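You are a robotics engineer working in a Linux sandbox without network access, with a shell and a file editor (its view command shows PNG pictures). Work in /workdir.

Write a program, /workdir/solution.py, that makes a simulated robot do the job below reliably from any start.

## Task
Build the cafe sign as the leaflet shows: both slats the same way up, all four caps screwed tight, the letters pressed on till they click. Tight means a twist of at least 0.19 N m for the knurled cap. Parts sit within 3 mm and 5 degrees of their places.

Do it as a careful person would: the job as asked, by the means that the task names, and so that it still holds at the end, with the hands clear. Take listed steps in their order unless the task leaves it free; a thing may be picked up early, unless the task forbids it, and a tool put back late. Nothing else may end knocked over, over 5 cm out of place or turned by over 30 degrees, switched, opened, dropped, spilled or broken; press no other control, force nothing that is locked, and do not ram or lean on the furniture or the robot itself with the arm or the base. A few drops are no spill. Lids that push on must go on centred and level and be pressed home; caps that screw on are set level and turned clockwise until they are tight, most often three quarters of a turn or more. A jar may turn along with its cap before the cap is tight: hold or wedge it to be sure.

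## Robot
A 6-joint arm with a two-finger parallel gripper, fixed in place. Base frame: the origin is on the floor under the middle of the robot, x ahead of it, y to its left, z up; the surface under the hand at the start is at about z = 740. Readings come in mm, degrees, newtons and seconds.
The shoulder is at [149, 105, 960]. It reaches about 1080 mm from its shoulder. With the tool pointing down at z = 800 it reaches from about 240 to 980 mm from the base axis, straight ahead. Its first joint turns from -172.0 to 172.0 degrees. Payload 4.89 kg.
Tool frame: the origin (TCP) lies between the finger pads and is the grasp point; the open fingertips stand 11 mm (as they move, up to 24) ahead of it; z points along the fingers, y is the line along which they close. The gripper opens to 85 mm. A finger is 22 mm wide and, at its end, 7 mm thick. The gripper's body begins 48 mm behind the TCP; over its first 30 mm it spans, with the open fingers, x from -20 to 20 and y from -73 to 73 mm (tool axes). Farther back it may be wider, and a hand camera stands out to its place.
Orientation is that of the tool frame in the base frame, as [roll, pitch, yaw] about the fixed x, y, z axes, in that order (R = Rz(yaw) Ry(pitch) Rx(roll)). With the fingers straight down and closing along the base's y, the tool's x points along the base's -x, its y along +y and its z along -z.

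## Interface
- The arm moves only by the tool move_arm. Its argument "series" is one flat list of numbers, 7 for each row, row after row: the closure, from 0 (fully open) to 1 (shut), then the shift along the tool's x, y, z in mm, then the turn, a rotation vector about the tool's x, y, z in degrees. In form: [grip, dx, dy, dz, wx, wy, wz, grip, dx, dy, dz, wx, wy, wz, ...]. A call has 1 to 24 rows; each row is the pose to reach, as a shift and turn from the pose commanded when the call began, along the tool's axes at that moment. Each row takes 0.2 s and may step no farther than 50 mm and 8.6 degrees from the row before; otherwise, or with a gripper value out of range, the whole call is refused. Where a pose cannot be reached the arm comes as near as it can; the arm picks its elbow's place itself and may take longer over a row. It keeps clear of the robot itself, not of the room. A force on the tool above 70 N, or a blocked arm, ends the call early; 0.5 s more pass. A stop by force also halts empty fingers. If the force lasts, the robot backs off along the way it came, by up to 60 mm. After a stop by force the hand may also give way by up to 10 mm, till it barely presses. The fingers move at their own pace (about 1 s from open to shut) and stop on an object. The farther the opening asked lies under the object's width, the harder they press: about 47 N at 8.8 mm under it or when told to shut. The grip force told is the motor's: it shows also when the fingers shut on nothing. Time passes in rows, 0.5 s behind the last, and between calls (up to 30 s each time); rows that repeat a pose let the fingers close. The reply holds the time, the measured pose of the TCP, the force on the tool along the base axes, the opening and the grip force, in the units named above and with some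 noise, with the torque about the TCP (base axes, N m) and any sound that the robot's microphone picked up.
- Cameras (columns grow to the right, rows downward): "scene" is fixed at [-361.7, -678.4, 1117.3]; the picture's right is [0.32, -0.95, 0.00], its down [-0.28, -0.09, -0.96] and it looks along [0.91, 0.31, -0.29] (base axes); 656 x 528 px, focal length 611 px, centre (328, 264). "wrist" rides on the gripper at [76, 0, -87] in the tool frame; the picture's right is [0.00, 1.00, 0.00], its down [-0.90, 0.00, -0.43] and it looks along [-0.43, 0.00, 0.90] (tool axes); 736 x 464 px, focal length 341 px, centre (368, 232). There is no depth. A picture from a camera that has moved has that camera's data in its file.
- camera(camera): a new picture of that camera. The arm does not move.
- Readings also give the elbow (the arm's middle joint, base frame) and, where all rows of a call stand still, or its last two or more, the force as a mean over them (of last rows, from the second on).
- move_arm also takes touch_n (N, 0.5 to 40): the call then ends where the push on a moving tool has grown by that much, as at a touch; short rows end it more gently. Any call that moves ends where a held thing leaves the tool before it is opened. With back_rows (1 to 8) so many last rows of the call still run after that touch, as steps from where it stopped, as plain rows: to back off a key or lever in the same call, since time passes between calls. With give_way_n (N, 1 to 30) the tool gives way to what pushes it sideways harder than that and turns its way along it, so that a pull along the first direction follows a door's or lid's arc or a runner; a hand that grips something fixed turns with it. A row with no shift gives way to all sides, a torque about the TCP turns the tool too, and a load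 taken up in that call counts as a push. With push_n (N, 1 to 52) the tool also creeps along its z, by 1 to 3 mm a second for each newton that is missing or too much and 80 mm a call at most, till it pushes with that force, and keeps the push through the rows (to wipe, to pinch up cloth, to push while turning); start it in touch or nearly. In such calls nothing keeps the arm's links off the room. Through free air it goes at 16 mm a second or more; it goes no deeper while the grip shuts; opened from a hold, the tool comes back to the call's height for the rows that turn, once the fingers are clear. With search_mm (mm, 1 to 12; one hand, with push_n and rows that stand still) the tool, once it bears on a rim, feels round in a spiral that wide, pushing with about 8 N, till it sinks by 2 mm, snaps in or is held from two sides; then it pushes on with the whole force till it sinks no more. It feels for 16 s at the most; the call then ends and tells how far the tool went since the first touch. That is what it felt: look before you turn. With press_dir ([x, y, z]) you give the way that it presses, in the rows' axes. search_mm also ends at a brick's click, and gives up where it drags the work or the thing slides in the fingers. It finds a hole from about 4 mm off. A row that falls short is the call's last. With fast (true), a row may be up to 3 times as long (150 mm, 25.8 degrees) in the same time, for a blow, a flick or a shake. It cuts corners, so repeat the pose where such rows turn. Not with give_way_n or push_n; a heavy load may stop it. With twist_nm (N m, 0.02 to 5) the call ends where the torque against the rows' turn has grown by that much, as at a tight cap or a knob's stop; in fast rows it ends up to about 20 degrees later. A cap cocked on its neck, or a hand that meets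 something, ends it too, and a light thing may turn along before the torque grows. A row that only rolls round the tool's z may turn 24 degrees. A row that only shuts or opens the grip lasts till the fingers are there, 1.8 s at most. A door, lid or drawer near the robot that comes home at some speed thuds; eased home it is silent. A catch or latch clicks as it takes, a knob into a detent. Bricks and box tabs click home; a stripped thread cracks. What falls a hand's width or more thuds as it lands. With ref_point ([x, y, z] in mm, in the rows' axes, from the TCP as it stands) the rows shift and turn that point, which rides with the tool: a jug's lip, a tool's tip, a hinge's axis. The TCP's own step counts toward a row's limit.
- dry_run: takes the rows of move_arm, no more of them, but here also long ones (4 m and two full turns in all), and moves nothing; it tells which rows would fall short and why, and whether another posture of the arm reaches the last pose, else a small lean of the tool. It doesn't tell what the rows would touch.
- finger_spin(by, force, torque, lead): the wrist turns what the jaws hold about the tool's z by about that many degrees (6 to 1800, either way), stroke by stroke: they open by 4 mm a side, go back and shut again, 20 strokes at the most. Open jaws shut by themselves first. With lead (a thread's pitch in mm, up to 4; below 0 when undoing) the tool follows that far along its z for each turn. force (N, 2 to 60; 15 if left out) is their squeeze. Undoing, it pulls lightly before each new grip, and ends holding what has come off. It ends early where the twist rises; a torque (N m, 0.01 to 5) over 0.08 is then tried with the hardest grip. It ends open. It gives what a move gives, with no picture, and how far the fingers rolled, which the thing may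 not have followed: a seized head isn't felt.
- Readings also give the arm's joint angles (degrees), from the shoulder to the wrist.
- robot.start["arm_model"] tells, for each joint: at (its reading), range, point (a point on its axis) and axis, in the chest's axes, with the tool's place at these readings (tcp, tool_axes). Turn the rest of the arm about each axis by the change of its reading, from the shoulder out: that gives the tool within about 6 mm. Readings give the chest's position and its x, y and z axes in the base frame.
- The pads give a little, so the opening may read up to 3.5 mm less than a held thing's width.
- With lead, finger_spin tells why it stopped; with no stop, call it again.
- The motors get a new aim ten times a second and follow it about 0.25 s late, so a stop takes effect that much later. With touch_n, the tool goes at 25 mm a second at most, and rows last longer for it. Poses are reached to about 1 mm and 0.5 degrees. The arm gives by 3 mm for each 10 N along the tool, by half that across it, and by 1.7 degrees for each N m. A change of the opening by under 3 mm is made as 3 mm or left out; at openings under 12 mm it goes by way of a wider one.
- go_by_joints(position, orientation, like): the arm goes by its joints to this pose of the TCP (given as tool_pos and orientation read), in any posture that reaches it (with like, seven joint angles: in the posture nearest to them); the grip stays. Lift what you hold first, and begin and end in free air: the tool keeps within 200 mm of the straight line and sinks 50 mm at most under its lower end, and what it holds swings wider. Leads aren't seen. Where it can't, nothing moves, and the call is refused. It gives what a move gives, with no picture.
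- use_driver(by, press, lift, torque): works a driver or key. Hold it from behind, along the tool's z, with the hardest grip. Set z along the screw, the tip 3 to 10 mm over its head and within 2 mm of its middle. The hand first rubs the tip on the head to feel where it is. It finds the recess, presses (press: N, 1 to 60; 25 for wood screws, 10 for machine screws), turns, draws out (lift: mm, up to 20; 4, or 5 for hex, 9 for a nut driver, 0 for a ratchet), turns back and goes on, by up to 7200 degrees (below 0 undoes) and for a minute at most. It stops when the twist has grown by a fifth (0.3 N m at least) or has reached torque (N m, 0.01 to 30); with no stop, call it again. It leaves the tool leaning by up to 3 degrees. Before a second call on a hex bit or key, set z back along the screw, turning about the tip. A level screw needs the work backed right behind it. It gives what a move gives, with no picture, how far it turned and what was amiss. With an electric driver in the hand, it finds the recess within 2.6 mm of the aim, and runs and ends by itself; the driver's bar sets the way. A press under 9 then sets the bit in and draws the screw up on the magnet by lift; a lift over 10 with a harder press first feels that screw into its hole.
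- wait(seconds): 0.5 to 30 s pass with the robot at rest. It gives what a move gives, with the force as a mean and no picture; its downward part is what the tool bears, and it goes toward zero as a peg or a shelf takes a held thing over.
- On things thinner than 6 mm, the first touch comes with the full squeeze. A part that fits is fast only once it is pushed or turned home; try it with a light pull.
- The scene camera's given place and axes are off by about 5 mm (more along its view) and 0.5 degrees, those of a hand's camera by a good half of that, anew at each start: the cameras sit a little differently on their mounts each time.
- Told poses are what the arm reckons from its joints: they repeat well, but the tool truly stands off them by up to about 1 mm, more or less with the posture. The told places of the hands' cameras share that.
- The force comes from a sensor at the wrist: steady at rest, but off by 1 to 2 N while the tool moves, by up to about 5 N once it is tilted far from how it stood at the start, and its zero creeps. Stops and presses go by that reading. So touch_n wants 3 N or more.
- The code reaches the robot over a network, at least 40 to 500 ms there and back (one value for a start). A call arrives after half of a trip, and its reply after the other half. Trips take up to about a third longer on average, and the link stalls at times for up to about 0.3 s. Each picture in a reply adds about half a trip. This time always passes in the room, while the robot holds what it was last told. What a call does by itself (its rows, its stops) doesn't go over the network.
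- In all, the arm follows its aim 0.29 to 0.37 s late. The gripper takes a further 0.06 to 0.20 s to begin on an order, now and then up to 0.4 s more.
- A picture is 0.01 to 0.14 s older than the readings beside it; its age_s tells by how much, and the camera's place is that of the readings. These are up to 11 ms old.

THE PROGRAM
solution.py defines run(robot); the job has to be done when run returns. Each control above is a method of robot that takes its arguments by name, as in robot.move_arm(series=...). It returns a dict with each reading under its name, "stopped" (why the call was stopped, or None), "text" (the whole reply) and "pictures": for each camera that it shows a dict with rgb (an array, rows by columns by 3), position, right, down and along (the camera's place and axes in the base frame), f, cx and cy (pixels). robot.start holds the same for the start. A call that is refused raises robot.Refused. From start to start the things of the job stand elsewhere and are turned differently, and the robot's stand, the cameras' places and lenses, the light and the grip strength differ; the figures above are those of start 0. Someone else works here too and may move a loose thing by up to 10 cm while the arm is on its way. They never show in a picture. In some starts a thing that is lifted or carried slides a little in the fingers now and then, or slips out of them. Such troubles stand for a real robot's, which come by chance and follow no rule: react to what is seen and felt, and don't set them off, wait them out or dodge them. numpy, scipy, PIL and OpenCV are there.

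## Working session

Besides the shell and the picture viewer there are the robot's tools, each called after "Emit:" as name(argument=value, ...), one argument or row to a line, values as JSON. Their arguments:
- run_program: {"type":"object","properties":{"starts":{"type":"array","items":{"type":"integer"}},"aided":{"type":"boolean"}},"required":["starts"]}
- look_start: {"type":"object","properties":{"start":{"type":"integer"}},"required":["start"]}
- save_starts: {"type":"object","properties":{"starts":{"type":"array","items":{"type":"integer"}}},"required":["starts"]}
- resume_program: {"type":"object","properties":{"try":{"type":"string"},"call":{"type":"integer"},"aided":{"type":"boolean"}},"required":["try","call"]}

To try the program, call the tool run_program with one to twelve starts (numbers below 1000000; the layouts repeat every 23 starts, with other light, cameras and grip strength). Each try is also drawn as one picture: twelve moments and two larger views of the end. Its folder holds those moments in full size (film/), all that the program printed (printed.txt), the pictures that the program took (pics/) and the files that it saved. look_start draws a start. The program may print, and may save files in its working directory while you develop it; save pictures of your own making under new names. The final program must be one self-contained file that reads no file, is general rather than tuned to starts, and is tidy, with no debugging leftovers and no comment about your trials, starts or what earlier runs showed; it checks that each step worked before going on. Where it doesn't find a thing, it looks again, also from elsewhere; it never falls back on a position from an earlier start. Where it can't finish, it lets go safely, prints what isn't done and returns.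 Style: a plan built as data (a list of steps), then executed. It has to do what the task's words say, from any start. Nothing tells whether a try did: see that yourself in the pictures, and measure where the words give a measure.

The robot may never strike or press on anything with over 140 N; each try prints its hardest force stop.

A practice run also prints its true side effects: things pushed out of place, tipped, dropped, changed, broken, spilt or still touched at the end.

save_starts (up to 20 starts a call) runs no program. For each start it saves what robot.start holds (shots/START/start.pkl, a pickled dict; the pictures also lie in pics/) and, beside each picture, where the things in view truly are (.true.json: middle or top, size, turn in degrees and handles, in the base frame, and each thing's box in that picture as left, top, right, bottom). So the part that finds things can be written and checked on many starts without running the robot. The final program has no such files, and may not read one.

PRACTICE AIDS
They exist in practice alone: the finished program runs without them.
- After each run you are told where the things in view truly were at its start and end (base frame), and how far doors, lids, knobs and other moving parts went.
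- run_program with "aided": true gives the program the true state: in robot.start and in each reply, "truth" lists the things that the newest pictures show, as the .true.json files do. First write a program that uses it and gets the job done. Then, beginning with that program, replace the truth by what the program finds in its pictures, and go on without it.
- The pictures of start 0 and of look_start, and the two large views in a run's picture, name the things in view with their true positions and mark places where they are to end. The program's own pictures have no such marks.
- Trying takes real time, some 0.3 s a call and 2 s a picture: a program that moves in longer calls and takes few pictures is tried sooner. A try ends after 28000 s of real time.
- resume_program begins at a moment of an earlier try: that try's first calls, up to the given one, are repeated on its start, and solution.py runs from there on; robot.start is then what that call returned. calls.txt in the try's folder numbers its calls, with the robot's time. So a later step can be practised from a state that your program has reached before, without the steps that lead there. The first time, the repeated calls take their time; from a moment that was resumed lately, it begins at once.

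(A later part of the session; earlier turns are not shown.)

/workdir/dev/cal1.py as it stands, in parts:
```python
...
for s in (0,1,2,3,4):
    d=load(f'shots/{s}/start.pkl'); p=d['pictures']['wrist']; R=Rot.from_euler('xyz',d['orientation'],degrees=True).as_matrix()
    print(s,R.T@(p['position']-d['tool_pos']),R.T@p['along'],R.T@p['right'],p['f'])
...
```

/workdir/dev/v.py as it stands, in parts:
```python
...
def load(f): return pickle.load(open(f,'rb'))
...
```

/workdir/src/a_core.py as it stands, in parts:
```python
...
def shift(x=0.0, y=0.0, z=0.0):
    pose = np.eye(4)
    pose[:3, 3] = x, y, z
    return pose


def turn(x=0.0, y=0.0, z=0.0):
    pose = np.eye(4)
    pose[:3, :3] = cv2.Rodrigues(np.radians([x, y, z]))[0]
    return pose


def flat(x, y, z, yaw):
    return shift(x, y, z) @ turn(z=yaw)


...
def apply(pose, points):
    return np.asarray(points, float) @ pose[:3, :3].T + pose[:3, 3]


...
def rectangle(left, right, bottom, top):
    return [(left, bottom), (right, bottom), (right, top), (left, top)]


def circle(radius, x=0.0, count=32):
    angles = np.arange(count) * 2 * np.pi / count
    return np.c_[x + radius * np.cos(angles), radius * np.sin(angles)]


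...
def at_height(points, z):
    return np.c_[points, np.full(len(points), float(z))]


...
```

```bash
cd /workdir; ls; ls src dev runs; nproc; free -g; cat src/a_core.py
```

```text
dev
pics
runs
shots
solution.py
src
start0
dev:
a.png
b.png
base.py
cal1.py
cal2.py
dbg.py
m_scene_0.jpg
m_scene_12.jpg
m_scene_18.jpg
m_scene_6.jpg
m_wrist_0.jpg
m_wrist_12.jpg
m_wrist_18.jpg
m_wrist_6.jpg
mont.py
proto.py
t1.py
t2.py
tile.py
v.py

runs:
002_start1
004_start3
005_start3
006_start3
007_start3
008_start3
009_start3
010_start3
011_start3
012_start3

src:
a_core.py
b_arm.py
2
               total        used        free      shared  buff/cache   available
Mem:               3           0           3           0           0           3
Swap:              0           0           0
"""Builds the cafe sign: spacers on the studs, both slats, the caps, then the letters.

Lengths are in mm and angles in degrees. Poses are 4 x 4 matrices in the base axes, with
heights counted from the table top. A part's origin is the middle of its underside.
"""
from dataclasses import dataclass, field
from typing import Callable, Optional

import cv2
import numpy as np
from scipy.ndimage import gaussian_filter1d
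from scipy.optimize import least_squares
from scipy.spatial.transform import Rotation

TABLE_HEIGHT = 740.0


class Setback(Exception):
    """An action did not have the effect that it should have had."""


# ---------------------------------------------------------------- geometry

def shift(x=0.0, y=0.0, z=0.0):
    pose = np.eye(4)
    pose[:3, 3] = x, y, z
    return pose


def turn(x=0.0, y=0.0, z=0.0):
    pose = np.eye(4)
    pose[:3, :3] = cv2.Rodrigues(np.radians([x, y, z]))[0]
    return pose


def flat(x, y, z, yaw):
    return shift(x, y, z) @ turn(z=yaw)


def motion(twist):
    return shift(*twist[:3]) @ turn(*twist[3:])


def twist_of(pose):
    return np.r_[pose[:3, 3], Rotation.from_matrix(pose[:3, :3]).as_rotvec(degrees=True)]


def apply(pose, points):
    return np.asarray(points, float) @ pose[:3, :3].T + pose[:3, 3]


def yaw_of(pose):
    return np.degrees(np.arctan2(pose[1, 0], pose[0, 0]))


def tilt_of(pose):
    return np.degrees(np.arccos(np.clip(pose[2, 2], -1, 1)))


def wrap(angle):
    return (angle + 180) % 360 - 180


def unit(vectors):
    return vectors / (norm(vectors, axis=-1, keepdims=True) + 1e-12)


def swing(source, target):
    """The shortest turn, as a rotation vector, that takes one direction to another."""
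    axis = np.cross(source, target)
    return unit(axis) * np.degrees(np.arctan2(norm(axis), np.dot(source, target)))


def grid(*axes):
    return np.stack(np.meshgrid(*axes, indexing="ij"), -1).reshape(-1, len(axes)).astype(float)


def spread(span, step):
    count = int(span / step)
    return np.arange(-count, count + 1) * step


inv, norm = np.linalg.inv, np.linalg.norm
UP = np.array([0.0, 0.0, 1.0])
HAND_DOWN = turn(y=180)


# ---------------------------------------------------------------- shapes

def rectangle(left, right, bottom, top):
    return [(left, bottom), (right, bottom), (right, top), (left, top)]


def circle(radius, x=0.0, count=32):
    angles = np.arange(count) * 2 * np.pi / count
    return np.c_[x + radius * np.cos(angles), radius * np.sin(angles)]


def trace(loop, step):
    """Points and directions along a closed polygon."""
    loop = np.asarray(loop, float)
    points, tangents = [], []
    for a, b in zip(loop, np.roll(loop, -1, 0)):
        count = max(1, round(norm(b - a) / step))
        points.append(a + np.outer((np.arange(count) + 0.5) / count, b - a))
        tangents.append(np.tile(unit(b - a), (count, 1)))
    return np.vstack(points), np.vstack(tangents)


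def at_height(points, z):
    return np.c_[points, np.full(len(points), float(z))]


@dataclass
class Edges:
    """Edge samples. The colour mix `tone` falls going outward, or dips on a drawn line."""
    points: np.ndarray
    tangents: np.ndarray
    outward: np.ndarray
    tone: Optional[tuple]
    line: bool = False

    @classmethod
    def along(cls, loops, z, tone, step=2.5, line=False):
        points, tangents = (np.vstack(v) for v in zip(*(trace(loop, step) for loop in loops)))
        tangents = at_height(tangents, 0)
        return cls(at_height(points, z), tangents, np.cross(tangents, UP), tone, line)

    def only(self, keep):
        return Edges(self.points[keep], self.tangents[keep], self.outward[keep], self.tone, self.line)


class Prism:
    """An upright solid: a counter-clockwise outline, clockwise holes and marks on its top."""

    def __init__(self, loops, height, tone, step, marks=()):
        self.loops = [np.asarray(loop, float) for loop in loops]
        self.height, self.tone, self.step, self.marks = height, tone, step, marks
        self.half = abs(self.loops[0]).max(0)
        self.radius = norm(self.loops[0], axis=1).max()
        self.rim = Edges.along(self.loops, 0, tone, step)
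        self.corners = np.vstack([at_height(self.loops[0], z) for z in (0, height)])
        self.footprint = np.zeros((self.half * 8 + 9).astype(int)[::-1], np.uint8)
        cv2.fillPoly(self.footprint, [self.cell(loop) for loop in self.loops], 1)
        self.footprint = cv2.erode(self.footprint, np.ones((3, 3)))

    def cell(self, points):
        return np.round((np.clip(points, -self.half - 1, self.half + 1) + self.half + 1) * 4).astype(np.int32)

    def blocks(self, points, eye, behind=False):
        """Which sight lines cross the solid on their way to the points (or anywhere at all)."""
        rays = points - eye
        rays[abs(rays) < 1e-6] = 1e-6
        low, high = (np.r_[-self.half, 0.2] - eye) / rays, (np.r_[self.half, self.height - 0.2] - eye) / rays
        enter, leave = np.minimum(low, high).max(1), np.maximum(low, high).min(1)
        leave = leave if behind else np.minimum(leave, 1)
        hit = (enter < leave) & (leave > 0)
        if hit.any():
            cells = self.cell(eye[:2] + np.linspace(enter[hit], leave[hit], 14)[..., None] * rays[hit, :2])
            hit[hit] = self.footprint[cells[..., 1], cells[..., 0]].any(0)
        return hit

    def outline(self, eye):
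        """The edges that stand against the background for an eye at this place."""
        rim = self.rim
        facing = ((eye - rim.points) * rim.outward).sum(1) > 0
        top, bottom = facing != (eye[2] > self.height), facing != (eye[2] < 0)
        points = [rim.points[top] + UP * self.height, rim.points[bottom]]
        tangents = [rim.tangents[top], rim.tangents[bottom]]
        outward = [rim.outward[top] + UP, rim.outward[bottom] - UP]
        levels = np.arange(self.step / 2, self.height, self.step)
        for loop in self.loops:
            normals = unit(np.roll(loop, -1, 0) - loop)[:, ::-1] * [1, -1]
            front = ((eye[:2] - loop) * normals).sum(1) > 0
            for i in np.flatnonzero(front != np.roll(front, 1)):
                points.append(np.r_[loop[i], 0] + np.outer(levels, UP))
                tangents.append(np.tile(UP, (len(levels), 1)))
                outward.append(np.tile(np.r_[normals[i] + normals[i - 1], 0], (len(levels), 1)))
        points, tangents, outward = np.vstack(points), np.vstack(tangents), np.vstack(outward)
        across = unit(np.cross(tangents, points - eye))
        across *= np.sign((across * outward).sum(1))[:, None]
        free = ~self.blocks(points + 0.8 * across, eye, behind=True)
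        return Edges(points, tangents, across, self.tone).only(free)

    def edges(self, eye):
        return [self.outline(eye), *(self.marks if eye[2] > self.height else ())]


ORANGE, BROWN, GREEN = (1, -1.1, 0), (1.6, -2, 0), (-1, 0.8, 0)
DARK, PALE, INK, METAL = (-0.7, -0.3, 0), (0, 0, 1), (0.6, 0.3, 0.1), (-1, 0, 1.1)

LETTER_LOOPS = {
    "C": [[(-16, -15), (-11, -20), (16, -20), (16, -11), (-6, -11), (-6, 11), (16, 11), (16, 20),
           (-11, 20), (-16, 15)]],
    "A": [[(-16, -20), (-6, -20), (-6, -10), (6, -10), (6, -20), (16, -20), (16, 14), (10, 20),
           (-10, 20), (-16, 14)], rectangle(-6, 6, -2, 11)[::-1]],
    "F": [[(-16, -20), (-6, -20), (-6, -5), (10, -5), (10, 3.5), (-6, 3.5), (-6, 11), (16, 11),
           (16, 20), (-16, 20)]],
    "E": [[(-16, -20), (16, -20), (16, -11), (-6, -11), (-6, -4), (11, -4), (11, 4), (-6, 4),
           (-6, 11), (16, 11), (16, 20), (-16, 20)]],
}
LETTER_X = {"C": -75, "A": -25, "F": 25, "E": 75}
ARROW_LOOPS = [
    [(25, -6.25), (75, -6.25), (75, -18), (108.5, 0), (75, 18), (75, 6.25), (25, 6.25)],
    [(-104.5, -11.7), (-99.5, -11.7), (-99.5, -1.5), (-89.5, -1.5), (-89.5, -11.7), (-84.5, -11.7),
     (-84.5, 11.7), (-89.5, 11.7), (-89.5, 2.5), (-99.5, 2.5), (-99.5, 11.7), (-104.5, 11.7)],
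    *([(x, -11.7), (x + 17.4, -11.7), (x + 17.4, -7.8), (x + 5, -7.8), (x + 5, 11.7), (x, 11.7)]
      for x in (-55.9, -35.3)),
]
STUD_X, STUD_Y = 135.0, 40.0
SLAT_LOOP = rectangle(-155, 155, -26, 26)
SLAT_HOLES = [circle(3.5, x, 16)[::-1] for x in (-STUD_X, STUD_X)]

BOARD = Prism([rectangle(-175, 175, -85, 85)], 18, BROWN, 4)
STUD = Prism([circle(3)], 34, METAL, 1.5)
SPACER = Prism([circle(9.5)], 20, DARK, 2, [Edges.along([circle(3.4, count=16)], 20, DARK)])
CAP = Prism([circle(12.3)], 14.5, None, 2, [Edges.along([circle(10.8)], 16, None)])
LETTERS = {name: Prism(loops, 15, ORANGE, 2) for name, loops in LETTER_LOOPS.items()}
WHITE_SLAT = Prism([SLAT_LOOP], 5, PALE, 4, [
    Edges.along(SLAT_HOLES, 5, INK),
    Edges.along([np.add(LETTER_LOOPS[name][0], (x, 0)) for name, x in LETTER_X.items()], 5, INK, line=True)])
TEAL_SLAT = Prism([SLAT_LOOP], 5, GREEN, 4, [Edges.along(ARROW_LOOPS, 5, INK)])


# ---------------------------------------------------------------- the hand's shape

def tip_reach(width):
    """How far the fingertips stand ahead of the TCP at this opening."""
    return np.interp(width, [0, 17, 25, 38, 51, 68, 85], [24.2, 24.4, 23.9, 22.7, 20.8, 16.8, 11])


def finger_boxes(width):
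    """Pads, pad holders and links as (low corner, high corner) in the tool frame."""
    tip, inner = tip_reach(width), width / 2
    boxes = [((-11, inner, tip - 38), (11, inner + 7, tip)),
             ((-9, inner + 3, tip - 50), (9, inner + 13, tip - 12)),
             ((-18, inner + 2, -60), (18, 60 + 0.15 * width, tip - 42))]
    return [np.multiply(box, (1, side, 1)) for box in boxes for side in (1, -1)]


# ---------------------------------------------------------------- pictures

class View:
    """A picture with its camera's pose and the part of it that the fingers leave free."""

    def __init__(self, picture, mount=np.eye(4), gain=1.0, tool=None, width=85.0):
        self.rgb = (picture["rgb"] * gain).astype(np.float32)
        self.focal, self.centre = picture["f"], np.array([picture["cx"], picture["cy"]]) - 0.5
        self.told = shift(*(np.subtract(picture["position"], UP * TABLE_HEIGHT) if tool is None else tool[:3, 3]))
        self.told[:3, :3] = np.c_[picture["right"], picture["down"], picture["along"]]
        self.pose, self.tool = self.told @ mount, tool
        self.free = np.zeros(self.rgb.shape[:2], np.float32)
        self.free[4:-4, 4:-4] = 1
        if tool is not None:
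            for box in finger_boxes(width + 2):
                pixels = self.project(apply(tool, grid(*box.T)))
                cv2.fillConvexPoly(self.free, cv2.convexHull(np.round(pixels).astype(np.int32)), 0)

    @property
    def eye(self):
        return self.pose[:3, 3]

    def project(self, points, camera=None):
        local = apply(inv(self.pose if camera is None else camera), points)
        return local[..., :2] / np.maximum(local[..., 2:], 1) * self.focal + self.centre

    def on_level(self, pixels, z):
        rays = at_height((np.atleast_2d(pixels) - self.centre) / self.focal, 1) @ self.pose[:3, :3].T
        return self.eye + rays * ((z - self.eye[2]) / np.minimum(rays[:, 2:], -1e-3))

    def shows(self, points):
        return sample(self.free, self.project(points)) > 0.99

    def pixel_size(self, point):
        return (point - self.eye) @ self.pose[:3, 2] / self.focal

    def normals(self, points, tangents, outward):
        """Where edge samples lie in the picture, and which way is out there."""
        pixels = self.project(points)
        normals = unit(self.project(points + 0.1 * tangents) - pixels)[:, ::-1] * [1, -1]
        side = ((self.project(points + 0.1 * outward) - pixels) * normals).sum(1)
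        return pixels, normals * np.where(side < 0, -1, 1)[:, None]

    def visible(self, shape, pose, covers=()):
        """The shape's edge samples that neither the fingers nor other things hide."""
        for edges in shape.edges(apply(inv(pose), self.eye)):
            keep = self.shows(apply(pose, edges.points))
            for cover, place in covers:
                beside = apply(inv(place) @ pose, edges.points + 0.5 * edges.outward + 0.3 * UP)
                keep &= ~cover.blocks(beside, apply(inv(place), self.eye))
            if keep.any():
                yield edges.only(keep)

    def match(self, edges, pose, reach):
        """The nearest strong edge across each sample: its pixel, its normal, whether there is one."""
        axes = pose[:3, :3].T
        pixels, normals = self.normals(apply(pose, edges.points), edges.tangents @ axes, edges.outward @ axes)
        steps = spread(reach + 3, 0.25)
        lines = pixels[:, None] + steps[:, None] * normals[:, None]
        sideways = (normals[:, ::-1] * [1, -1])[:, None]
        colours = np.mean([sample(self.rgb, lines + k * sideways) for k in (-1.5, -0.5, 0.5, 1.5)], 0)
        if edges.line:
            strength = 16 * gaussian_filter1d(colours @ edges.tone, 3, axis=1, order=2)
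        elif edges.tone is None:
            strength = 4 * abs(gaussian_filter1d(colours, 3, axis=1, order=1)).max(2)
        else:
            strength = -4 * gaussian_filter1d(colours @ edges.tone, 3, axis=1, order=1)
        left, middle, right = strength[:, :-2], strength[:, 1:-1], strength[:, 2:]
        nearness = np.exp(-0.8 * (steps[1:-1] / reach) ** 2) * (abs(steps[1:-1]) <= reach)
        merit = middle * nearness * (middle >= left) * (middle > right)
        rows, best = np.arange(len(pixels)), merit.argmax(1)
        a, b, c = left[rows, best], middle[rows, best], right[rows, best]
        offset = steps[best + 1] + 0.125 * np.clip((a - c) / np.minimum(a - 2 * b + c, -1e-6), -1, 1)
        return pixels + offset[:, None] * normals, normals, merit[rows, best] > 2


def sample(image, pixels):
    rows = np.clip(pixels, -9, 9999).astype(np.float32).reshape(-1, pixels.shape[-2], 2)
    values = cv2.remap(image, rows, None, cv2.INTER_LINEAR, borderMode=cv2.BORDER_REPLICATE)
    return values.reshape(pixels.shape[:-1] + image.shape[2:])


SLIDING = (5, 5, 0, 0, 0, 5)


def fit(view, shape, pose, slack=SLIDING, covers=(), reaches=(4, 2.5, 1.5)):
    """Settles a shape on the picture's edges; `slack` is how far it may move along its six axes.

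    Returns the pose and the share of the visible edge samples that the picture bears out.
    """
    slack, start, amount = np.array(slack, float), pose, np.zeros(6)
    for reach in reaches:
        matches = [(edges.points, *view.match(edges, pose, reach)) for edges in view.visible(shape, pose, covers)]
        if sum(found.sum() for *_, found in matches) < 10:
            return pose, 0.0
        points, pixels, normals, found = (np.concatenate(v) for v in zip(*matches))

        def misses(value):
            return ((view.project(apply(start @ motion(value * slack), points)) - pixels) * normals).sum(1)

        for _ in range(4):
            miss = misses(amount)
            slope = np.stack([misses(amount + 1e-3 * axis) - miss for axis in np.eye(6)], 1) * 1e3
            weighted = slope.T * found / (1 + (miss / (0.3 * reach)) ** 2)
            amount -= np.linalg.solve(weighted @ slope + np.eye(6), weighted @ miss + amount)
        pose = start @ motion(amount * slack)
    return pose, float(np.mean(found & (abs(misses(amount)) < 1)))
```

```bash
cd /workdir; cat src/b_arm.py; cat dev/proto.py; cat dev/dbg.py; cat dev/cal2.py
```

```text
# ---------------------------------------------------------------- the arm

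class Arm:
    """Moves the hand to absolute poses and keeps the newest readings."""

    def __init__(self, robot):
        self.robot = robot
        self.note(robot.start)
        self.opening = self.width
        model = robot.start["arm_model"]
        point, axis = np.array(model["point"]), np.array(model["axis"])
        self.shoulder = point[0] + robot.start["chest position"] - UP * TABLE_HEIGHT
        self.side_offset = (point[5] - point[0]) @ axis[1]
        self.links = [norm(np.cross(point[b] - point[a], axis[1])) for a, b in ((1, 3), (3, 4))]
        self.wrist_offset = abs((point[6] - point[5]) @ axis[5])
        self.hand_length = abs((model["tcp"] - point[5]) @ axis[6])

    def note(self, reply):
        self.reply, self.width, self.force = reply, reply["width"], np.array(reply["force"])
        self.pose = shift(*np.subtract(reply["tool_pos"], UP * TABLE_HEIGHT))
        self.pose[:3, :3] = Rotation.from_euler("xyz", reply["orientation"], degrees=True).as_matrix()

    def polar(self, point):
        """Bearing and distance of a point from the first joint's axis."""
        x, y = point[:2] - self.shoulder[:2]
        return np.degrees(np.arctan2(y, x)), np.hypot(x, y)

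    def at_polar(self, bearing, distance, z, roll=0.0):
        """The hand pointing down there; at roll 0 its camera is on the robot's side."""
        return shift(*self.shoulder[:2]) @ turn(z=bearing) @ flat(distance, 0, z, roll) @ HAND_DOWN

    def posture(self, pose):
        """How much more the arm could stretch at this pose, and how far its last joint is rolled."""
        wrist = apply(pose, -UP * self.hand_length)
        bearing, distance = self.polar(wrist)
        side = turn(z=bearing - np.degrees(np.arcsin(min(1, self.side_offset / distance))))[:3, 1]
        back = unit(np.cross(side, pose[:3, 2]))
        span = norm(np.cross(wrist + self.wrist_offset * back - self.shoulder, side))
        roll = np.degrees(np.arctan2(back @ pose[:3, 1], back @ pose[:3, 0]))
        return sum(self.links) - span, roll

    def reaches(self, pose, spare=8.0):
        left, roll = self.posture(pose)
        return left >= spare and abs(roll) < 169 and self.polar(pose[:3, 3])[1] > 270

    def follow(self, poses, **options):
        """Runs through the poses, one a row. Tells whether it got to the last."""
        closure = float(np.clip(1 - self.opening / 85, 0, 1))
        origin = self.pose
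        for first in range(0, len(poses), 24):
            rows = poses[first:first + 24]
            series = [float(v) for row in rows for v in (closure, *twist_of(inv(origin) @ row))]
            self.note(self.robot.move_arm(series=series, **options))
            if self.reply["stopped"]:
                return False
            origin = rows[-1]
        return True

    def slide(self, way, step=20.0, rest=0, **options):
        """Moves straight without turning."""
        count = int(norm(way) / step) + 1
        poses = [shift(*np.multiply(way, k / count)) @ self.pose for k in range(1, count + 1)]
        return self.follow(poses + poses[-1:] * rest, **options)

    def set_opening(self, opening):
        self.opening = opening
        self.follow([self.pose] * 2)

    def settle(self, target, near=0.3, straight=0.15):
        """Takes out what a move has left over. The arm skips tiny moves, so each gets a detour."""
        for _ in range(8):
            spin = twist_of(inv(self.pose) @ target)[3:]
            if norm(spin * [0.4, 0.4, 1]) <= straight:
                break
            self.follow([self.pose @ turn(*spin - 1.5 * unit(spin))])
            self.follow([self.pose @ turn(*twist_of(inv(self.pose) @ target)[3:])] * 2)
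        for _ in range(5):
            way = target[:3, 3] - self.pose[:3, 3]
            if norm(way * [1, 1, 0.2]) <= near:
                break
            if way[2] > -1.5:
                self.slide(way + 3 * UP, rest=1)
            self.slide(target[:3, 3] - self.pose[:3, 3], rest=2)

    def coordinates(self, pose):
        """Bearing, distance, height, roll and lean: a way in them never wraps the last joint."""
        bearing, distance = self.polar(pose[:3, 3])
        axes = turn(z=-bearing) @ pose
        lean = swing(-UP, axes[:3, 2])
        joint = self.posture(pose)[1]
        roll = joint + wrap(yaw_of(turn(*-lean) @ axes @ HAND_DOWN) - joint)
        return np.r_[bearing, distance, pose[2, 3], roll, lean]

    def arc(self, start, end):
        """Poses that swing round the robot from one pose to another."""
        a, b = self.coordinates(start), self.coordinates(end)
        change = b - a
        length = norm([np.radians(change[0]) * max(a[1], b[1]), *change[1:3]])
        angle = abs(change[0] + change[3]) + norm(change[4:]) + abs(change[0]) * norm([a[4:], b[4:]]) / 57
        count = int(max(length / 40, angle / 7.5)) + 1
        return [self.at_polar(*c[:3]) @ HAND_DOWN @ turn(*c[4:]) @ turn(z=c[3]) @ HAND_DOWN
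                for c in np.linspace(a, b, count + 1)[1:]]

import pickle
np.set_printoptions(suppress=True,precision=2,linewidth=200)
TABLE_HEIGHT=740.6
class P:
    def __init__(s,robot):
        s.r=robot; s.a=Arm(robot); s.M=motion([-1.1,-.75,5.,.17,.065,.055]); s.n=0
        s.truth=robot.camera(camera='scene')['truth']; s.a.note(robot.wait(seconds=.5))
        X=motion([76.4,0,-87.37,-20.01,-20.04,88.35]); s.M=shift(*X[:3,:3].T@X[:3,3])@s.M
    def T(s,name): return [flat(t['centre'][0]+1,t['centre'][1]+.5,t['foot_top_z'][0]-740,t['yaw']) for t in s.truth if name in t['name']]
    def look(s):
        s.a.note(s.r.wait(seconds=.5)); r=s.r.camera(camera='wrist'); s.n+=1; s.lt=r['truth']
        return View(r['pictures']['wrist'],s.M,1.,s.a.pose,s.a.width)
    def show(s,v,items,tag,covers=()): cv2.imwrite(f'o{s.n:03d}_{tag}.jpg',overlay(v,items,2,None,covers))
    def go(s,t,z=110):
        a=s.a; up=lambda p: shift(z=max(0,z-p[2,3]))@p
        a.follow(a.arc(a.pose,up(a.pose))+a.arc(up(a.pose),up(t))+a.arc(up(t),t)+[t]*2)
    def say(s,tag):
        r=s.a.reply; print(tag,s.a.pose[:3,3],r['force'],r['wrist_torque'],r['width'],r['grasp_force'],(r['stopped'] or '')[:60],{k:v for k,v in r.items() if not k.startswith('stopped') and k not in ('stopped','text','time_s','tool_pos','orientation','force','wrist_torque','width','grasp_force','joint angles','elbow',"joints allow a turn about the tool's z of",'chest position','chest axes','truth','pictures')})
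    def pick(s,sh,p,G,w,tag):
        a=s.a; a.opening=w+16; s.go(shift(z=35)@p@G); v=s.look(); q,sc=fit(v,sh,p,(5,5,0,0,0,0 if sh in(CAP,SPACER) else 5),reaches=(7,4,2.5,1.5))
        a.settle(shift(z=22)@q@G,.5,.3); a.slide(-22*UP,5,touch_n=6); a.set_opening(w-12)
        v=s.look(); q2,sc=fit(v,sh,q,(3,3,0,0,0,0 if sh in(CAP,SPACER) else 3)); print(tag,' gripped',a.width,a.reply['grasp_force'],twist_of(inv(q)@q2),sc); s.show(v,[(sh,q2)],tag+'grip')
        H=inv(a.pose)@q2; a.slide(30*UP); return H
    def align(s,sh,H,ref,rp,rel,gap,tag,covers=(),slack=SLIDING):
        a=s.a; rnd=sh in(CAP,SPACER); s.go(shift(z=gap+6)@rp@rel@inv(H))
        v=s.look(); q,sc=max((fit(v,sh,shift(z=-dz)@a.pose@H,(1,1,1 if dz else .2,1,1,0 if rnd else 1)) for dz in (0,2,4,6,8)),key=lambda r:r[1]); H2=inv(a.pose)@q
        r2,sr=fit(v,ref,rp,slack,covers=[(sh,q),*covers])
        print(' inhand',twist_of(inv(H)@H2),round(sc,2),'ref',twist_of(inv(rp)@r2),round(sr,2)); s.show(v,[(sh,q),(ref,r2)],tag+'hover')
        H=H2; rp=r2
        a.settle(shift(z=gap)@rp@rel@inv(H)); print(' err',twist_of(inv(rp@rel)@a.pose@H))
        return H,rp
def grasp(w,low,x=0,yaw=0): return flat(x,0,low+tip_reach(w),yaw)@HAND_DOWN
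ST=grid([-135,135],[-40,40])
def overlay(view,items,zoom=3,crop=None,covers=()):
    im=cv2.resize(np.clip(view.rgb[:,:,::-1]+(1-view.free[...,None])*[40,0,0],0,255).astype('u1'),None,fx=zoom,fy=zoom,interpolation=cv2.INTER_CUBIC)
    allp=[]
    for shape,pose in items:
        for e in view.visible(shape,pose,covers):
            px=view.project(apply(pose,e.points)); q,n,f=view.match(e,pose,1.5); ok=f&(norm(q-px,axis=1)<1)
            for p,o in zip(px,ok): cv2.circle(im,tuple(int(v) for v in (p+.5)*zoom),1,(0,255,0) if o else (255,0,255),-1)
            allp.append(px)
    if crop and allp:
        c=np.vstack(allp); c=(c.min(0)+c.max(0))/2*zoom
        im=cv2.getRectSubPix(im,(crop,crop),(float(int(c[0]))+.5,float(int(c[1]))+.5))
    elif crop: im=cv2.resize(im,(crop,crop))
    return im
def tile(L,n):
    L=list(L); L+=[L[0]*0]*(-len(L)%n)
    return np.vstack([np.hstack(L[i:i+n]) for i in range(0,len(L),n)])
exec(open('src/a_core.py').read()); exec(open('dev/dbg.py').read())
import pickle,itertools,time
np.set_printoptions(suppress=True,precision=3,linewidth=200)
def V(f,M):
    d=pickle.load(open(f,'rb')); l=d['last']; T=shift(*(np.array(l['tool_pos'])-UP*740)); T[:3,:3]=Rotation.from_euler('xyz',l['orientation'],degrees=True).as_matrix()
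    return View(d['pic'],M,1.,T,l['width'])
c0=np.array([-1.19,-.63,6.11,.237,0,.355])
views=[V(f'runs/005_start3/cal{k}.pkl',motion(c0)) for k in range(13)]
S=.7; ax=spread(330,S); N=len(ax); G=at_height(grid(ax+640,ax+97),0)
B=flat(640.2,97.1,0,-94.9)
maps=[]
for v in views:
    px=v.project(G).reshape(N,N,2); g=np.log(sample(v.rgb,px).mean(2)+10)
    ok=(sample(v.free,px)>.99)&~BOARD.blocks(apply(inv(B),G),apply(inv(B),v.eye)).reshape(N,N)
    h=cv2.GaussianBlur(g,(0,0),1.5)-cv2.GaussianBlur(g,(0,0),6)
    maps.append((h,cv2.erode(ok.astype('u1'),np.ones((41,41)))))
obs=[]
for i,j in itertools.combinations(range(13),2):
    m=maps[i][1]&maps[j][1]; m[:25]=0; m[-25:]=0; m[:,:25]=0; m[:,-25:]=0
    m&=cv2.dilate(abs(maps[i][0]),np.ones((31,31)))<.3
    pts=cv2.goodFeaturesToTrack(maps[i][0],60,.01,20,mask=m,blockSize=9)
    for x,y in ([] if pts is None else pts[:,0].astype(int)):
        r=cv2.matchTemplate(maps[j][0][y-18:y+19,x-18:x+19],maps[i][0][y-12:y+13,x-12:x+13],cv2.TM_CCOEFF_NORMED)
        _,best,_,(u,w)=cv2.minMaxLoc(r)
        if best>.93 and 0<u<12 and 0<w<12:
            f=lambda a,b,c:.5*(a-c)/(a-2*b+c)
            d=np.array([w-6+f(*r[w-1:w+2,u]),u-6+f(*r[w,u-1:u+2]),0])*S; P=G[y*N+x]
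            obs.append((i,j,*views[i].project(P),*views[j].project(P+d)))
obs=np.array(obs); print(len(obs))
I,J=obs[:,0].astype(int),obs[:,1].astype(int); told=np.array([v.told for v in views])
def res(x):
    C=told@motion(x[:6]); C[:,:3,3]+=x[13:].reshape(-1,3)
    def hit(k,px):
        n=(px-views[0].centre-x[9:11])/(views[0].focal*(1+x[7])); n=n*(1+x[8]*(n**2).sum(1,keepdims=True))
        r=np.einsum('nij,nj->ni',C[k,:3,:3],at_height(n,1)); e=C[k,:3,3]-[640,97,0]; nn=np.r_[np.radians(x[11:13]),1]
        return (e+r*((x[6]-e@nn)/(r@nn))[:,None])[:,:2]
    return np.r_[((hit(I,obs[:,2:4])-hit(J,obs[:,4:6]))*(600/(C[I,2,3]+C[J,2,3]-2*x[6]))[:,None]).ravel(),np.repeat(x[13:],25)*.03]
for free in ([0,1,2,3,4,5],list(range(7)),list(range(7))+[11,12],list(range(7))+list(range(13,52)),list(range(52))):
    def f(y):
        x=np.zeros(52); x[free]=y; return res(x)
    r=least_squares(f,np.r_[c0,np.zeros(46)][free],loss='cauchy',f_scale=.15,x_scale='jac'); print(r.x[:13],np.median(abs(r.fun)))
print(r.x[13:].reshape(-1,3).T)
```

View /workdir/start0/pics/000_scene.png

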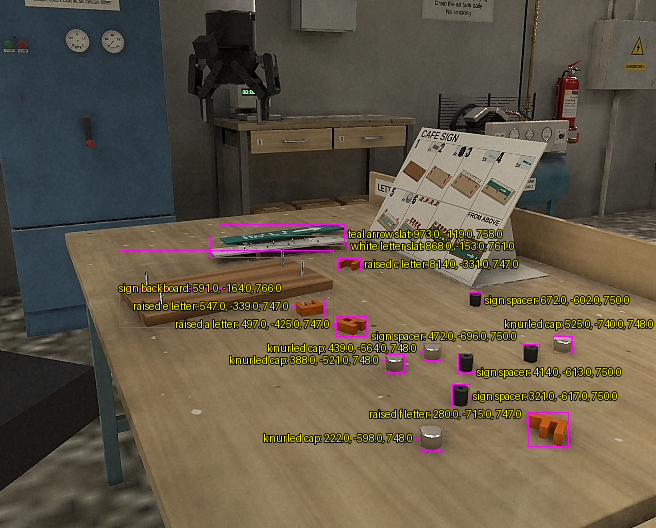

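View /workdir/start0/pics/000_wrist.png

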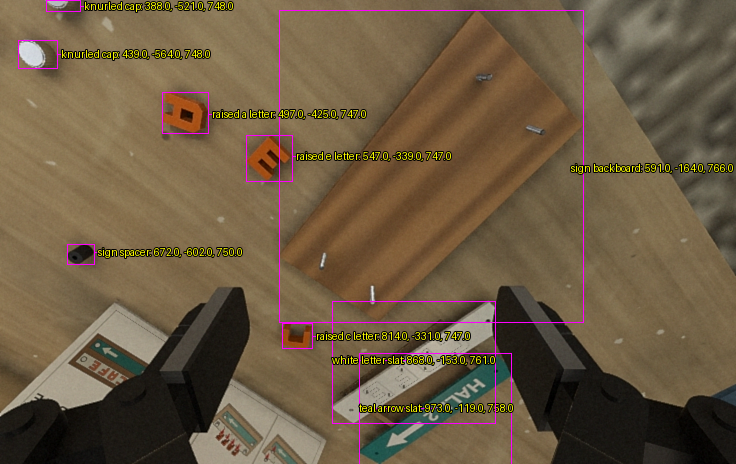

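```bash
cd /workdir; cat dev/base.py; ls shots shots/0 shots/0/pics; python3 -c "
import json;d=json.load(open('shots/0/pics/000_scene.true.json'));print(json.dumps(d)[:4500])"; ls runs/012_start3 runs/012_start3/film | head -40; tail -40 solution.py
```

```text
import numpy as np, cv2, pickle, time
from scipy.spatial.transform import Rotation as Rot

def down(yaw):
    c,s=np.cos(np.radians(yaw)),np.sin(np.radians(yaw))
    return np.array([[c,-s,0],[s,c,0],[0,0,1]])@np.diag([-1.,1,-1])

class Arm:
    def __init__(s,robot):
        s.r=robot; s.last=robot.start; s.grip=0.; s.n=0
    @property
    def p(s): return np.array(s.last['tool_pos'])
    @property
    def R(s): return Rot.from_euler('xyz',s.last['orientation'],degrees=True).as_matrix()
    def go(s,p,R=None,grip=None,step=40,hold=0,**kw):
        if grip is not None: s.grip=grip
        R=s.R if R is None else R
        while True:
            d=s.R.T@(np.array(p)-s.p); w=Rot.from_matrix(s.R.T@R).as_rotvec(degrees=True)
            n=int(max(1,np.ceil(np.linalg.norm(d)/step),np.ceil(np.linalg.norm(w)/8)))
            m=min(n,24-hold)
            rows=[[s.grip,*(d*i/n),*(w*i/n)] for i in range(1,m+1)]
            rows+=[rows[-1]]*hold
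            s.last=s.r.move_arm(series=[float(v) for r in rows for v in r],**kw)
            if m==n or s.last['stopped']: return s.last
    def pic(s,name,cam='wrist'):
        r=s.r.camera(camera=cam)
        pickle.dump(dict(pic=r['pictures'][cam],last={k:v for k,v in s.last.items() if k!='pictures'},truth=r.get('truth')),open(name+'.pkl','wb'))
        return r
shots:
0
1
10
11
12
13
14
15
16
17
18
19
2
20
21
22
23
24
3
4
46
5
6
7
8
9

shots/0:
pics
start.pkl

shots/0/pics:
000_scene.json
000_scene.png
000_scene.true.json
000_wrist.json
000_wrist.png
000_wrist.true.json
{"time_s": 0.0, "things": [{"name": "sign backboard", "centre": [591.0, -164.0, 766.0], "size": [350.0, 170.0, 52.0], "yaw": 141.0, "tilt": 0, "foot_top_z": [740.0, 792.0], "box": [119, 250, 333, 327]}, {"name": "sign spacer", "centre": [321.0, -617.0, 750.0], "size": [19.0, 19.0, 20.0], "yaw": 9.0, "tilt": 0, "foot_top_z": [740.0, 760.0], "box": [452, 384, 469, 407]}, {"name": "sign spacer", "centre": [472.0, -696.0, 750.0], "size": [19.0, 19.0, 20.0], "yaw": -65.0, "tilt": 0, "foot_top_z": [740.0, 760.0], "box": [523, 344, 539, 363]}, {"name": "sign spacer", "centre": [672.0, -602.0, 750.0], "size": [19.0, 19.0, 20.0], "yaw": -158.0, "tilt": 0, "foot_top_z": [740.0, 760.0], "box": [469, 292, 481, 307]}, {"name": "sign spacer", "centre": [414.0, -613.0, 750.0], "size": [19.0, 19.0, 20.0], "yaw": 94.0, "tilt": 0, "foot_top_z": [740.0, 760.0], "box": [458, 353, 473, 372]}, {"name": "teal arrow slat", "centre": [973.0, -119.0, 758.0], "size": [310.0, 52.0, 5.0], "yaw": -42.0, "tilt": 0, "foot_top_z": [756.0, 761.0], "box": [219, 224, 344, 245]}, {"name": "white letter slat", "centre": [868.0, -153.0, 761.0], "size": [310.0, 52.0, 11.0], "yaw": -47.0, "tilt": 0, "foot_top_z": [756.0, 767.0], "box": [210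, 235, 347, 257]}, {"name": "knurled cap", "centre": [222.0, -598.0, 748.0], "size": [25.0, 25.0, 16.0], "yaw": -147.0, "tilt": 0, "foot_top_z": [740.0, 756.0], "box": [419, 425, 443, 450]}, {"name": "knurled cap", "centre": [388.0, -521.0, 748.0], "size": [25.0, 25.0, 16.0], "yaw": -158.0, "tilt": 0, "foot_top_z": [740.0, 756.0], "box": [385, 354, 404, 372]}, {"name": "knurled cap", "centre": [525.0, -740.0, 748.0], "size": [25.0, 25.0, 16.0], "yaw": -148.0, "tilt": 0, "foot_top_z": [740.0, 756.0], "box": [553, 336, 572, 353]}, {"name": "knurled cap", "centre": [439.0, -564.0, 748.0], "size": [25.0, 25.0, 16.0], "yaw": -50.0, "tilt": 0, "foot_top_z": [740.0, 756.0], "box": [423, 343, 441, 360]}, {"name": "raised f letter", "centre": [280.0, -715.0, 747.0], "size": [32.0, 40.0, 15.0], "yaw": 169.0, "tilt": 0, "foot_top_z": [740.0, 755.0], "box": [528, 412, 568, 446]}, {"name": "raised e letter", "centre": [547.0, -339.0, 747.0], "size": [32.0, 40.0, 15.0], "yaw": 43.0, "tilt": 0, "foot_top_z": [740.0, 755.0], "box": [295, 299, 324, 317]}, {"name": "raised c letter", "centre": [814.0, -331.0, 747.0], "size": [32.0, 40.0, 15.0], "yaw": 170.0, "tilt": 0, "foot_top_z": [740.0, 755.0], "box": [338, 258, 360, 271]}, {"name": "raised a letter", "centre": [497.0, -425.0, 747.0], "size": [32.0, 40.0, 15.0], "yaw": -21.0, "tilt": 0, "foot_top_z": [740.0, 755.0], "box": [336, 316, 366, 336]}]}
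runs/012_start3:
calls.txt
film
film.png
o002_Cgrip.jpg
o003_Chover.jpg
o004_Cpressed.jpg
o006_Agrip.jpg
o007_Ahover.jpg
o008_Apressed.jpg
o010_Fgrip.jpg
o011_Fhover.jpg
o012_Fpressed.jpg
o014_Egrip.jpg
o015_Ehover.jpg
o016_Epressed.jpg
pics
printed.txt
solution.py

runs/012_start3/film:
00_143s.png
01_163s.png
02_193s.png
03_216s.png
04_254s.png
05_282s.png
06_332s.png
07_364s.png
08_427s.png
09_474s.png
10_555s.png
11_587s.png
    def look(s):
        s.a.note(s.r.wait(seconds=.5)); r=s.r.camera(camera='wrist'); s.n+=1; s.lt=r['truth']
        return View(r['pictures']['wrist'],s.M,1.,s.a.pose,s.a.width)
    def show(s,v,items,tag,covers=()): cv2.imwrite(f'o{s.n:03d}_{tag}.jpg',overlay(v,items,2,None,covers))
    def go(s,t,z=110):
        a=s.a; up=lambda p: shift(z=max(0,z-p[2,3]))@p
        a.follow(a.arc(a.pose,up(a.pose))+a.arc(up(a.pose),up(t))+a.arc(up(t),t)+[t]*2)
    def say(s,tag):
        r=s.a.reply; print(tag,s.a.pose[:3,3],r['force'],r['wrist_torque'],r['width'],r['grasp_force'],(r['stopped'] or '')[:60],{k:v for k,v in r.items() if not k.startswith('stopped') and k not in ('stopped','text','time_s','tool_pos','orientation','force','wrist_torque','width','grasp_force','joint angles','elbow',"joints allow a turn about the tool's z of",'chest position','chest axes','truth','pictures')})
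    def pick(s,sh,p,G,w,tag):
        a=s.a; a.opening=w+16; s.go(shift(z=35)@p@G); v=s.look(); q,sc=fit(v,sh,p,(5,5,0,0,0,0 if sh in(CAP,SPACER) else 5),reaches=(7,4,2.5,1.5))
        a.settle(shift(z=22)@q@G,.5,.3); a.slide(-22*UP,5,touch_n=6); a.set_opening(w-12)
        v=s.look(); q2,sc=fit(v,sh,q,(3,3,0,0,0,0 if sh in(CAP,SPACER) else 3)); print(tag,' gripped',a.width,a.reply['grasp_force'],twist_of(inv(q)@q2),sc); s.show(v,[(sh,q2)],tag+'grip')
        H=inv(a.pose)@q2; a.slide(30*UP); return H
    def align(s,sh,H,ref,rp,rel,gap,tag,covers=(),slack=SLIDING):
        a=s.a; rnd=sh in(CAP,SPACER); s.go(shift(z=gap+6)@rp@rel@inv(H))
        v=s.look(); q,sc=max((fit(v,sh,shift(z=-dz)@a.pose@H,(1,1,1 if dz else .2,1,1,0 if rnd else 1)) for dz in (0,2,4,6,8)),key=lambda r:r[1]); H2=inv(a.pose)@q
        r2,sr=fit(v,ref,rp,slack,covers=[(sh,q),*covers])
        print(' inhand',twist_of(inv(H)@H2),round(sc,2),'ref',twist_of(inv(rp)@r2),round(sr,2)); s.show(v,[(sh,q),(ref,r2)],tag+'hover')
        H=H2; rp=r2
        a.settle(shift(z=gap)@rp@rel@inv(H)); print(' err',twist_of(inv(rp@rel)@a.pose@H))
        return H,rp
def grasp(w,low,x=0,yaw=0): return flat(x,0,low+tip_reach(w),yaw)@HAND_DOWN
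ST=grid([-135,135],[-40,40])
def run(robot):
    s=P(robot); a=s.a; B=flat(638.6,96.8,0,-94.6); S=B@shift(0,40,38)
    for nm,off in (('C',(0,0)),('A',(.8,0)),('F',(0,0)),('E',(0,1.5))):
        sh=LETTERS[nm]; p=s.T(f'raised {nm.lower()}')[0]; yaw=0 if abs(yaw_of(p))<100 else 180
        H=s.pick(sh,p,grasp(40,3,{'C':0,'A':0,'F':-7,'E':0}[nm],yaw),40,nm)
        rel=shift(LETTER_X[nm]+off[0],off[1],5); H,S=s.align(sh,H,WHITE_SLAT,S,rel,9,nm,(),(5,5,1,.3,.3,3)); rel=shift(LETTER_X[nm],0,5)
        e=lambda: print('   ',twist_of(inv(S@rel)@a.pose@H),a.reply['time_s'])
        a.slide(-12*UP,1.5,touch_n=4); s.say('down'); e()
        if nm=='E' or (a.pose@H)[2,3]>48.5:
            a.follow([a.pose]*2,push_n=25,search_mm=3); s.say('search'); e()
        else:
          for f in (10,20,30,40):
            a.follow([a.pose]*5,push_n=f); s.say(f'push{f}'); e()
            if 'click' in a.reply['text']: print(a.reply['text']); break
        v=s.look(); q,sc=max((fit(v,sh,shift(z=dz)@a.pose@H,(1,1,1,1,1,1)) for dz in (0,2,4)),key=lambda r:r[1]); print('  seen',twist_of(inv(S@rel)@q),sc); s.show(v,[(sh,q)],nm+'pressed')
        a.set_opening(52); a.slide(45*UP)
```

```bash
cd /workdir; cat > dev/lay.py <<'E'
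exec(open('src/a_core.py').read())
import json,pickle,glob
def things(s):
    out=[]
    for c in ('scene','wrist'):
        for t in json.load(open(f'shots/{s}/pics/000_{c}.true.json'))['things']:
            if not any(o['name']==t['name'] and o['centre']==t['centre'] for o in out): out.append(t)
    return out
if __name__=='__main__':
  ims=[]
  for s in range(23):
    st=pickle.load(open(f'shots/{s}/start.pkl','rb'))
    tp=np.array(st['tool_pos']); az=np.degrees(np.arctan2(tp[1],tp[0]-60))
    im=np.full((400,560,3),255,'u1'); k=.36
    R=turn(z=-az)@shift(-60)
    def px(p): q=apply(R,np.atleast_2d(p)); return np.c_[280-q[:,1]*k,420-q[:,0]*k].astype(np.int32)
    for r in (300,600,910): cv2.circle(im,(280,420),int(r*k),(200,200,200),1)
    T=things(s)
    for t in T:
        P=flat(*t['centre'],t['yaw']); a,b=np.array(t['size'][:2])/2
        n=t['name']; col=(0,0,0) if 'spacer' in n else (255,0,0) if 'cap' in n else (0,120,255) if 'raised' in n else (128,128,0) if 'teal' in n else (150,150,150) if 'white' in n else (30,80,140) if 'board' in n else (255,0,255)
        cv2.polylines(im,[px(apply(P,at_height(rectangle(-a,a,-b,b),0)))],True,col,2)
        if 'board' in n or 'slat' in n: q=px(apply(P,[[0,0,0],[60,0,0]])); cv2.arrowedLine(im,tuple(q[0].tolist()),tuple(q[1].tolist()),col,1,tipLength=.3)
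    cv2.drawMarker(im,tuple(px(tp)[0].tolist()),(0,0,255))
    cv2.drawMarker(im,tuple(px(st['pictures']['scene']['position'])[0].tolist()),(0,200,0))
    cv2.putText(im,f'{s} az{az:.0f} n{len(T)}',(5,20),0,.7,(0,0,0),2); cv2.rectangle(im,(0,0),(559,399),(0,0,0))
    ims.append(im)
    print(s,tp,st['orientation'],np.round(st['pictures']['scene']['position']),sorted(set(t['name'] for t in T if not any(w in t['name'] for w in('spacer','cap','raised','slat','board')))))
  ims.append(ims[0]*0)
  for h in range(2): cv2.imwrite(f'dev/lay{h}.png',np.vstack([np.hstack(ims[h*12+i*3:h*12+i*3+3]) for i in range(4)]))
E
python3 dev/lay.py
```

```text
0 [ 528.8 -223.5 1059.8] [180.0, -0.1, 180.0] [-362. -678. 1117.] []
1 [ 456.2  308.7 1083.1] [179.9, 0.1, 180.0] [-426.  901. 1213.] []
2 [ 192.1  454.  1033.4] [-180.0, 0.1, 179.9] [1193. -542. 1298.] []
3 [ 622.7  165.8 1057.4] [-180.0, -0.1, 179.9] [ 102. -664. 1260.] ['sign leaflet']
4 [506.  242.  985.3] [180.0, 0.1, 180.0] [ 823. -277. 1102.] []
5 [ 282.6  349.8 1016. ] [180.0, -0.1, -180.0] [ 249. -618. 1286.] []
6 [ 416.5 -181.3  998.4] [180.0, -0.1, -180.0] [ 315. -691. 1130.] []
7 [ 535.   280.  1013.3] [180.0, 0.1, 180.0] [-420.  973. 1185.] []
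8 [ 385.2  274.7 1071.6] [-180.0, 0.0, 180.0] [-322.  680. 1086.] []
9 [ 527.9  178.1 1086.1] [180.0, 0.0, 180.0] [1019. -152. 1207.] []
10 [542.8   1.  997.8] [180.0, 0.0, -180.0] [-442.  550. 1297.] []
11 [268.6 518.9 985.5] [-180.0, 0.0, -179.9] [ 829. -389. 1231.] []
12 [ -12.6  446.5 1009.3] [-180.0, 0.0, 180.0] [ 681. -338. 1274.] []
13 [ 556.6   65.1 1045.7] [-180.0, 0.0, -179.9] [1022. -407. 1173.] []
14 [ 176.3  483.  1045.2] [-179.8, 0.1, -180.0] [ 793. -658. 1276.] []
15 [ 306.6  422.1 1034.3] [180.0, -0.1, -179.9] [ 967. -228. 1256.] []
16 [  44.4  489.2 1042. ] [180.0, 0.0, 179.9] [ 800. -311. 1147.] []
17 [ 135.4  579.1 1063.2] [180.0, 0.0, 180.0] [ 700. -421. 1300.] []
18 [ 402.8  449.3 1014.9] [180.0, 0.0, 180.0] [ 968. -254. 1220.] []
19 [ 235.4  552.9 1029.1] [-180.0, 0.2, -179.9] [ 668. -740. 1292.] []
20 [440.1 466.8 989.3] [-180.0, 0.0, -180.0] [1033. -451. 1099.] []
21 [ 297.6  490.9 1030.2] [-180.0, 0.0, -180.0] [1197. -297. 1107.] []
22 [324.6 555.2 999.7] [-179.9, 0.0, -179.9] [-344.  841. 1226.] []
```

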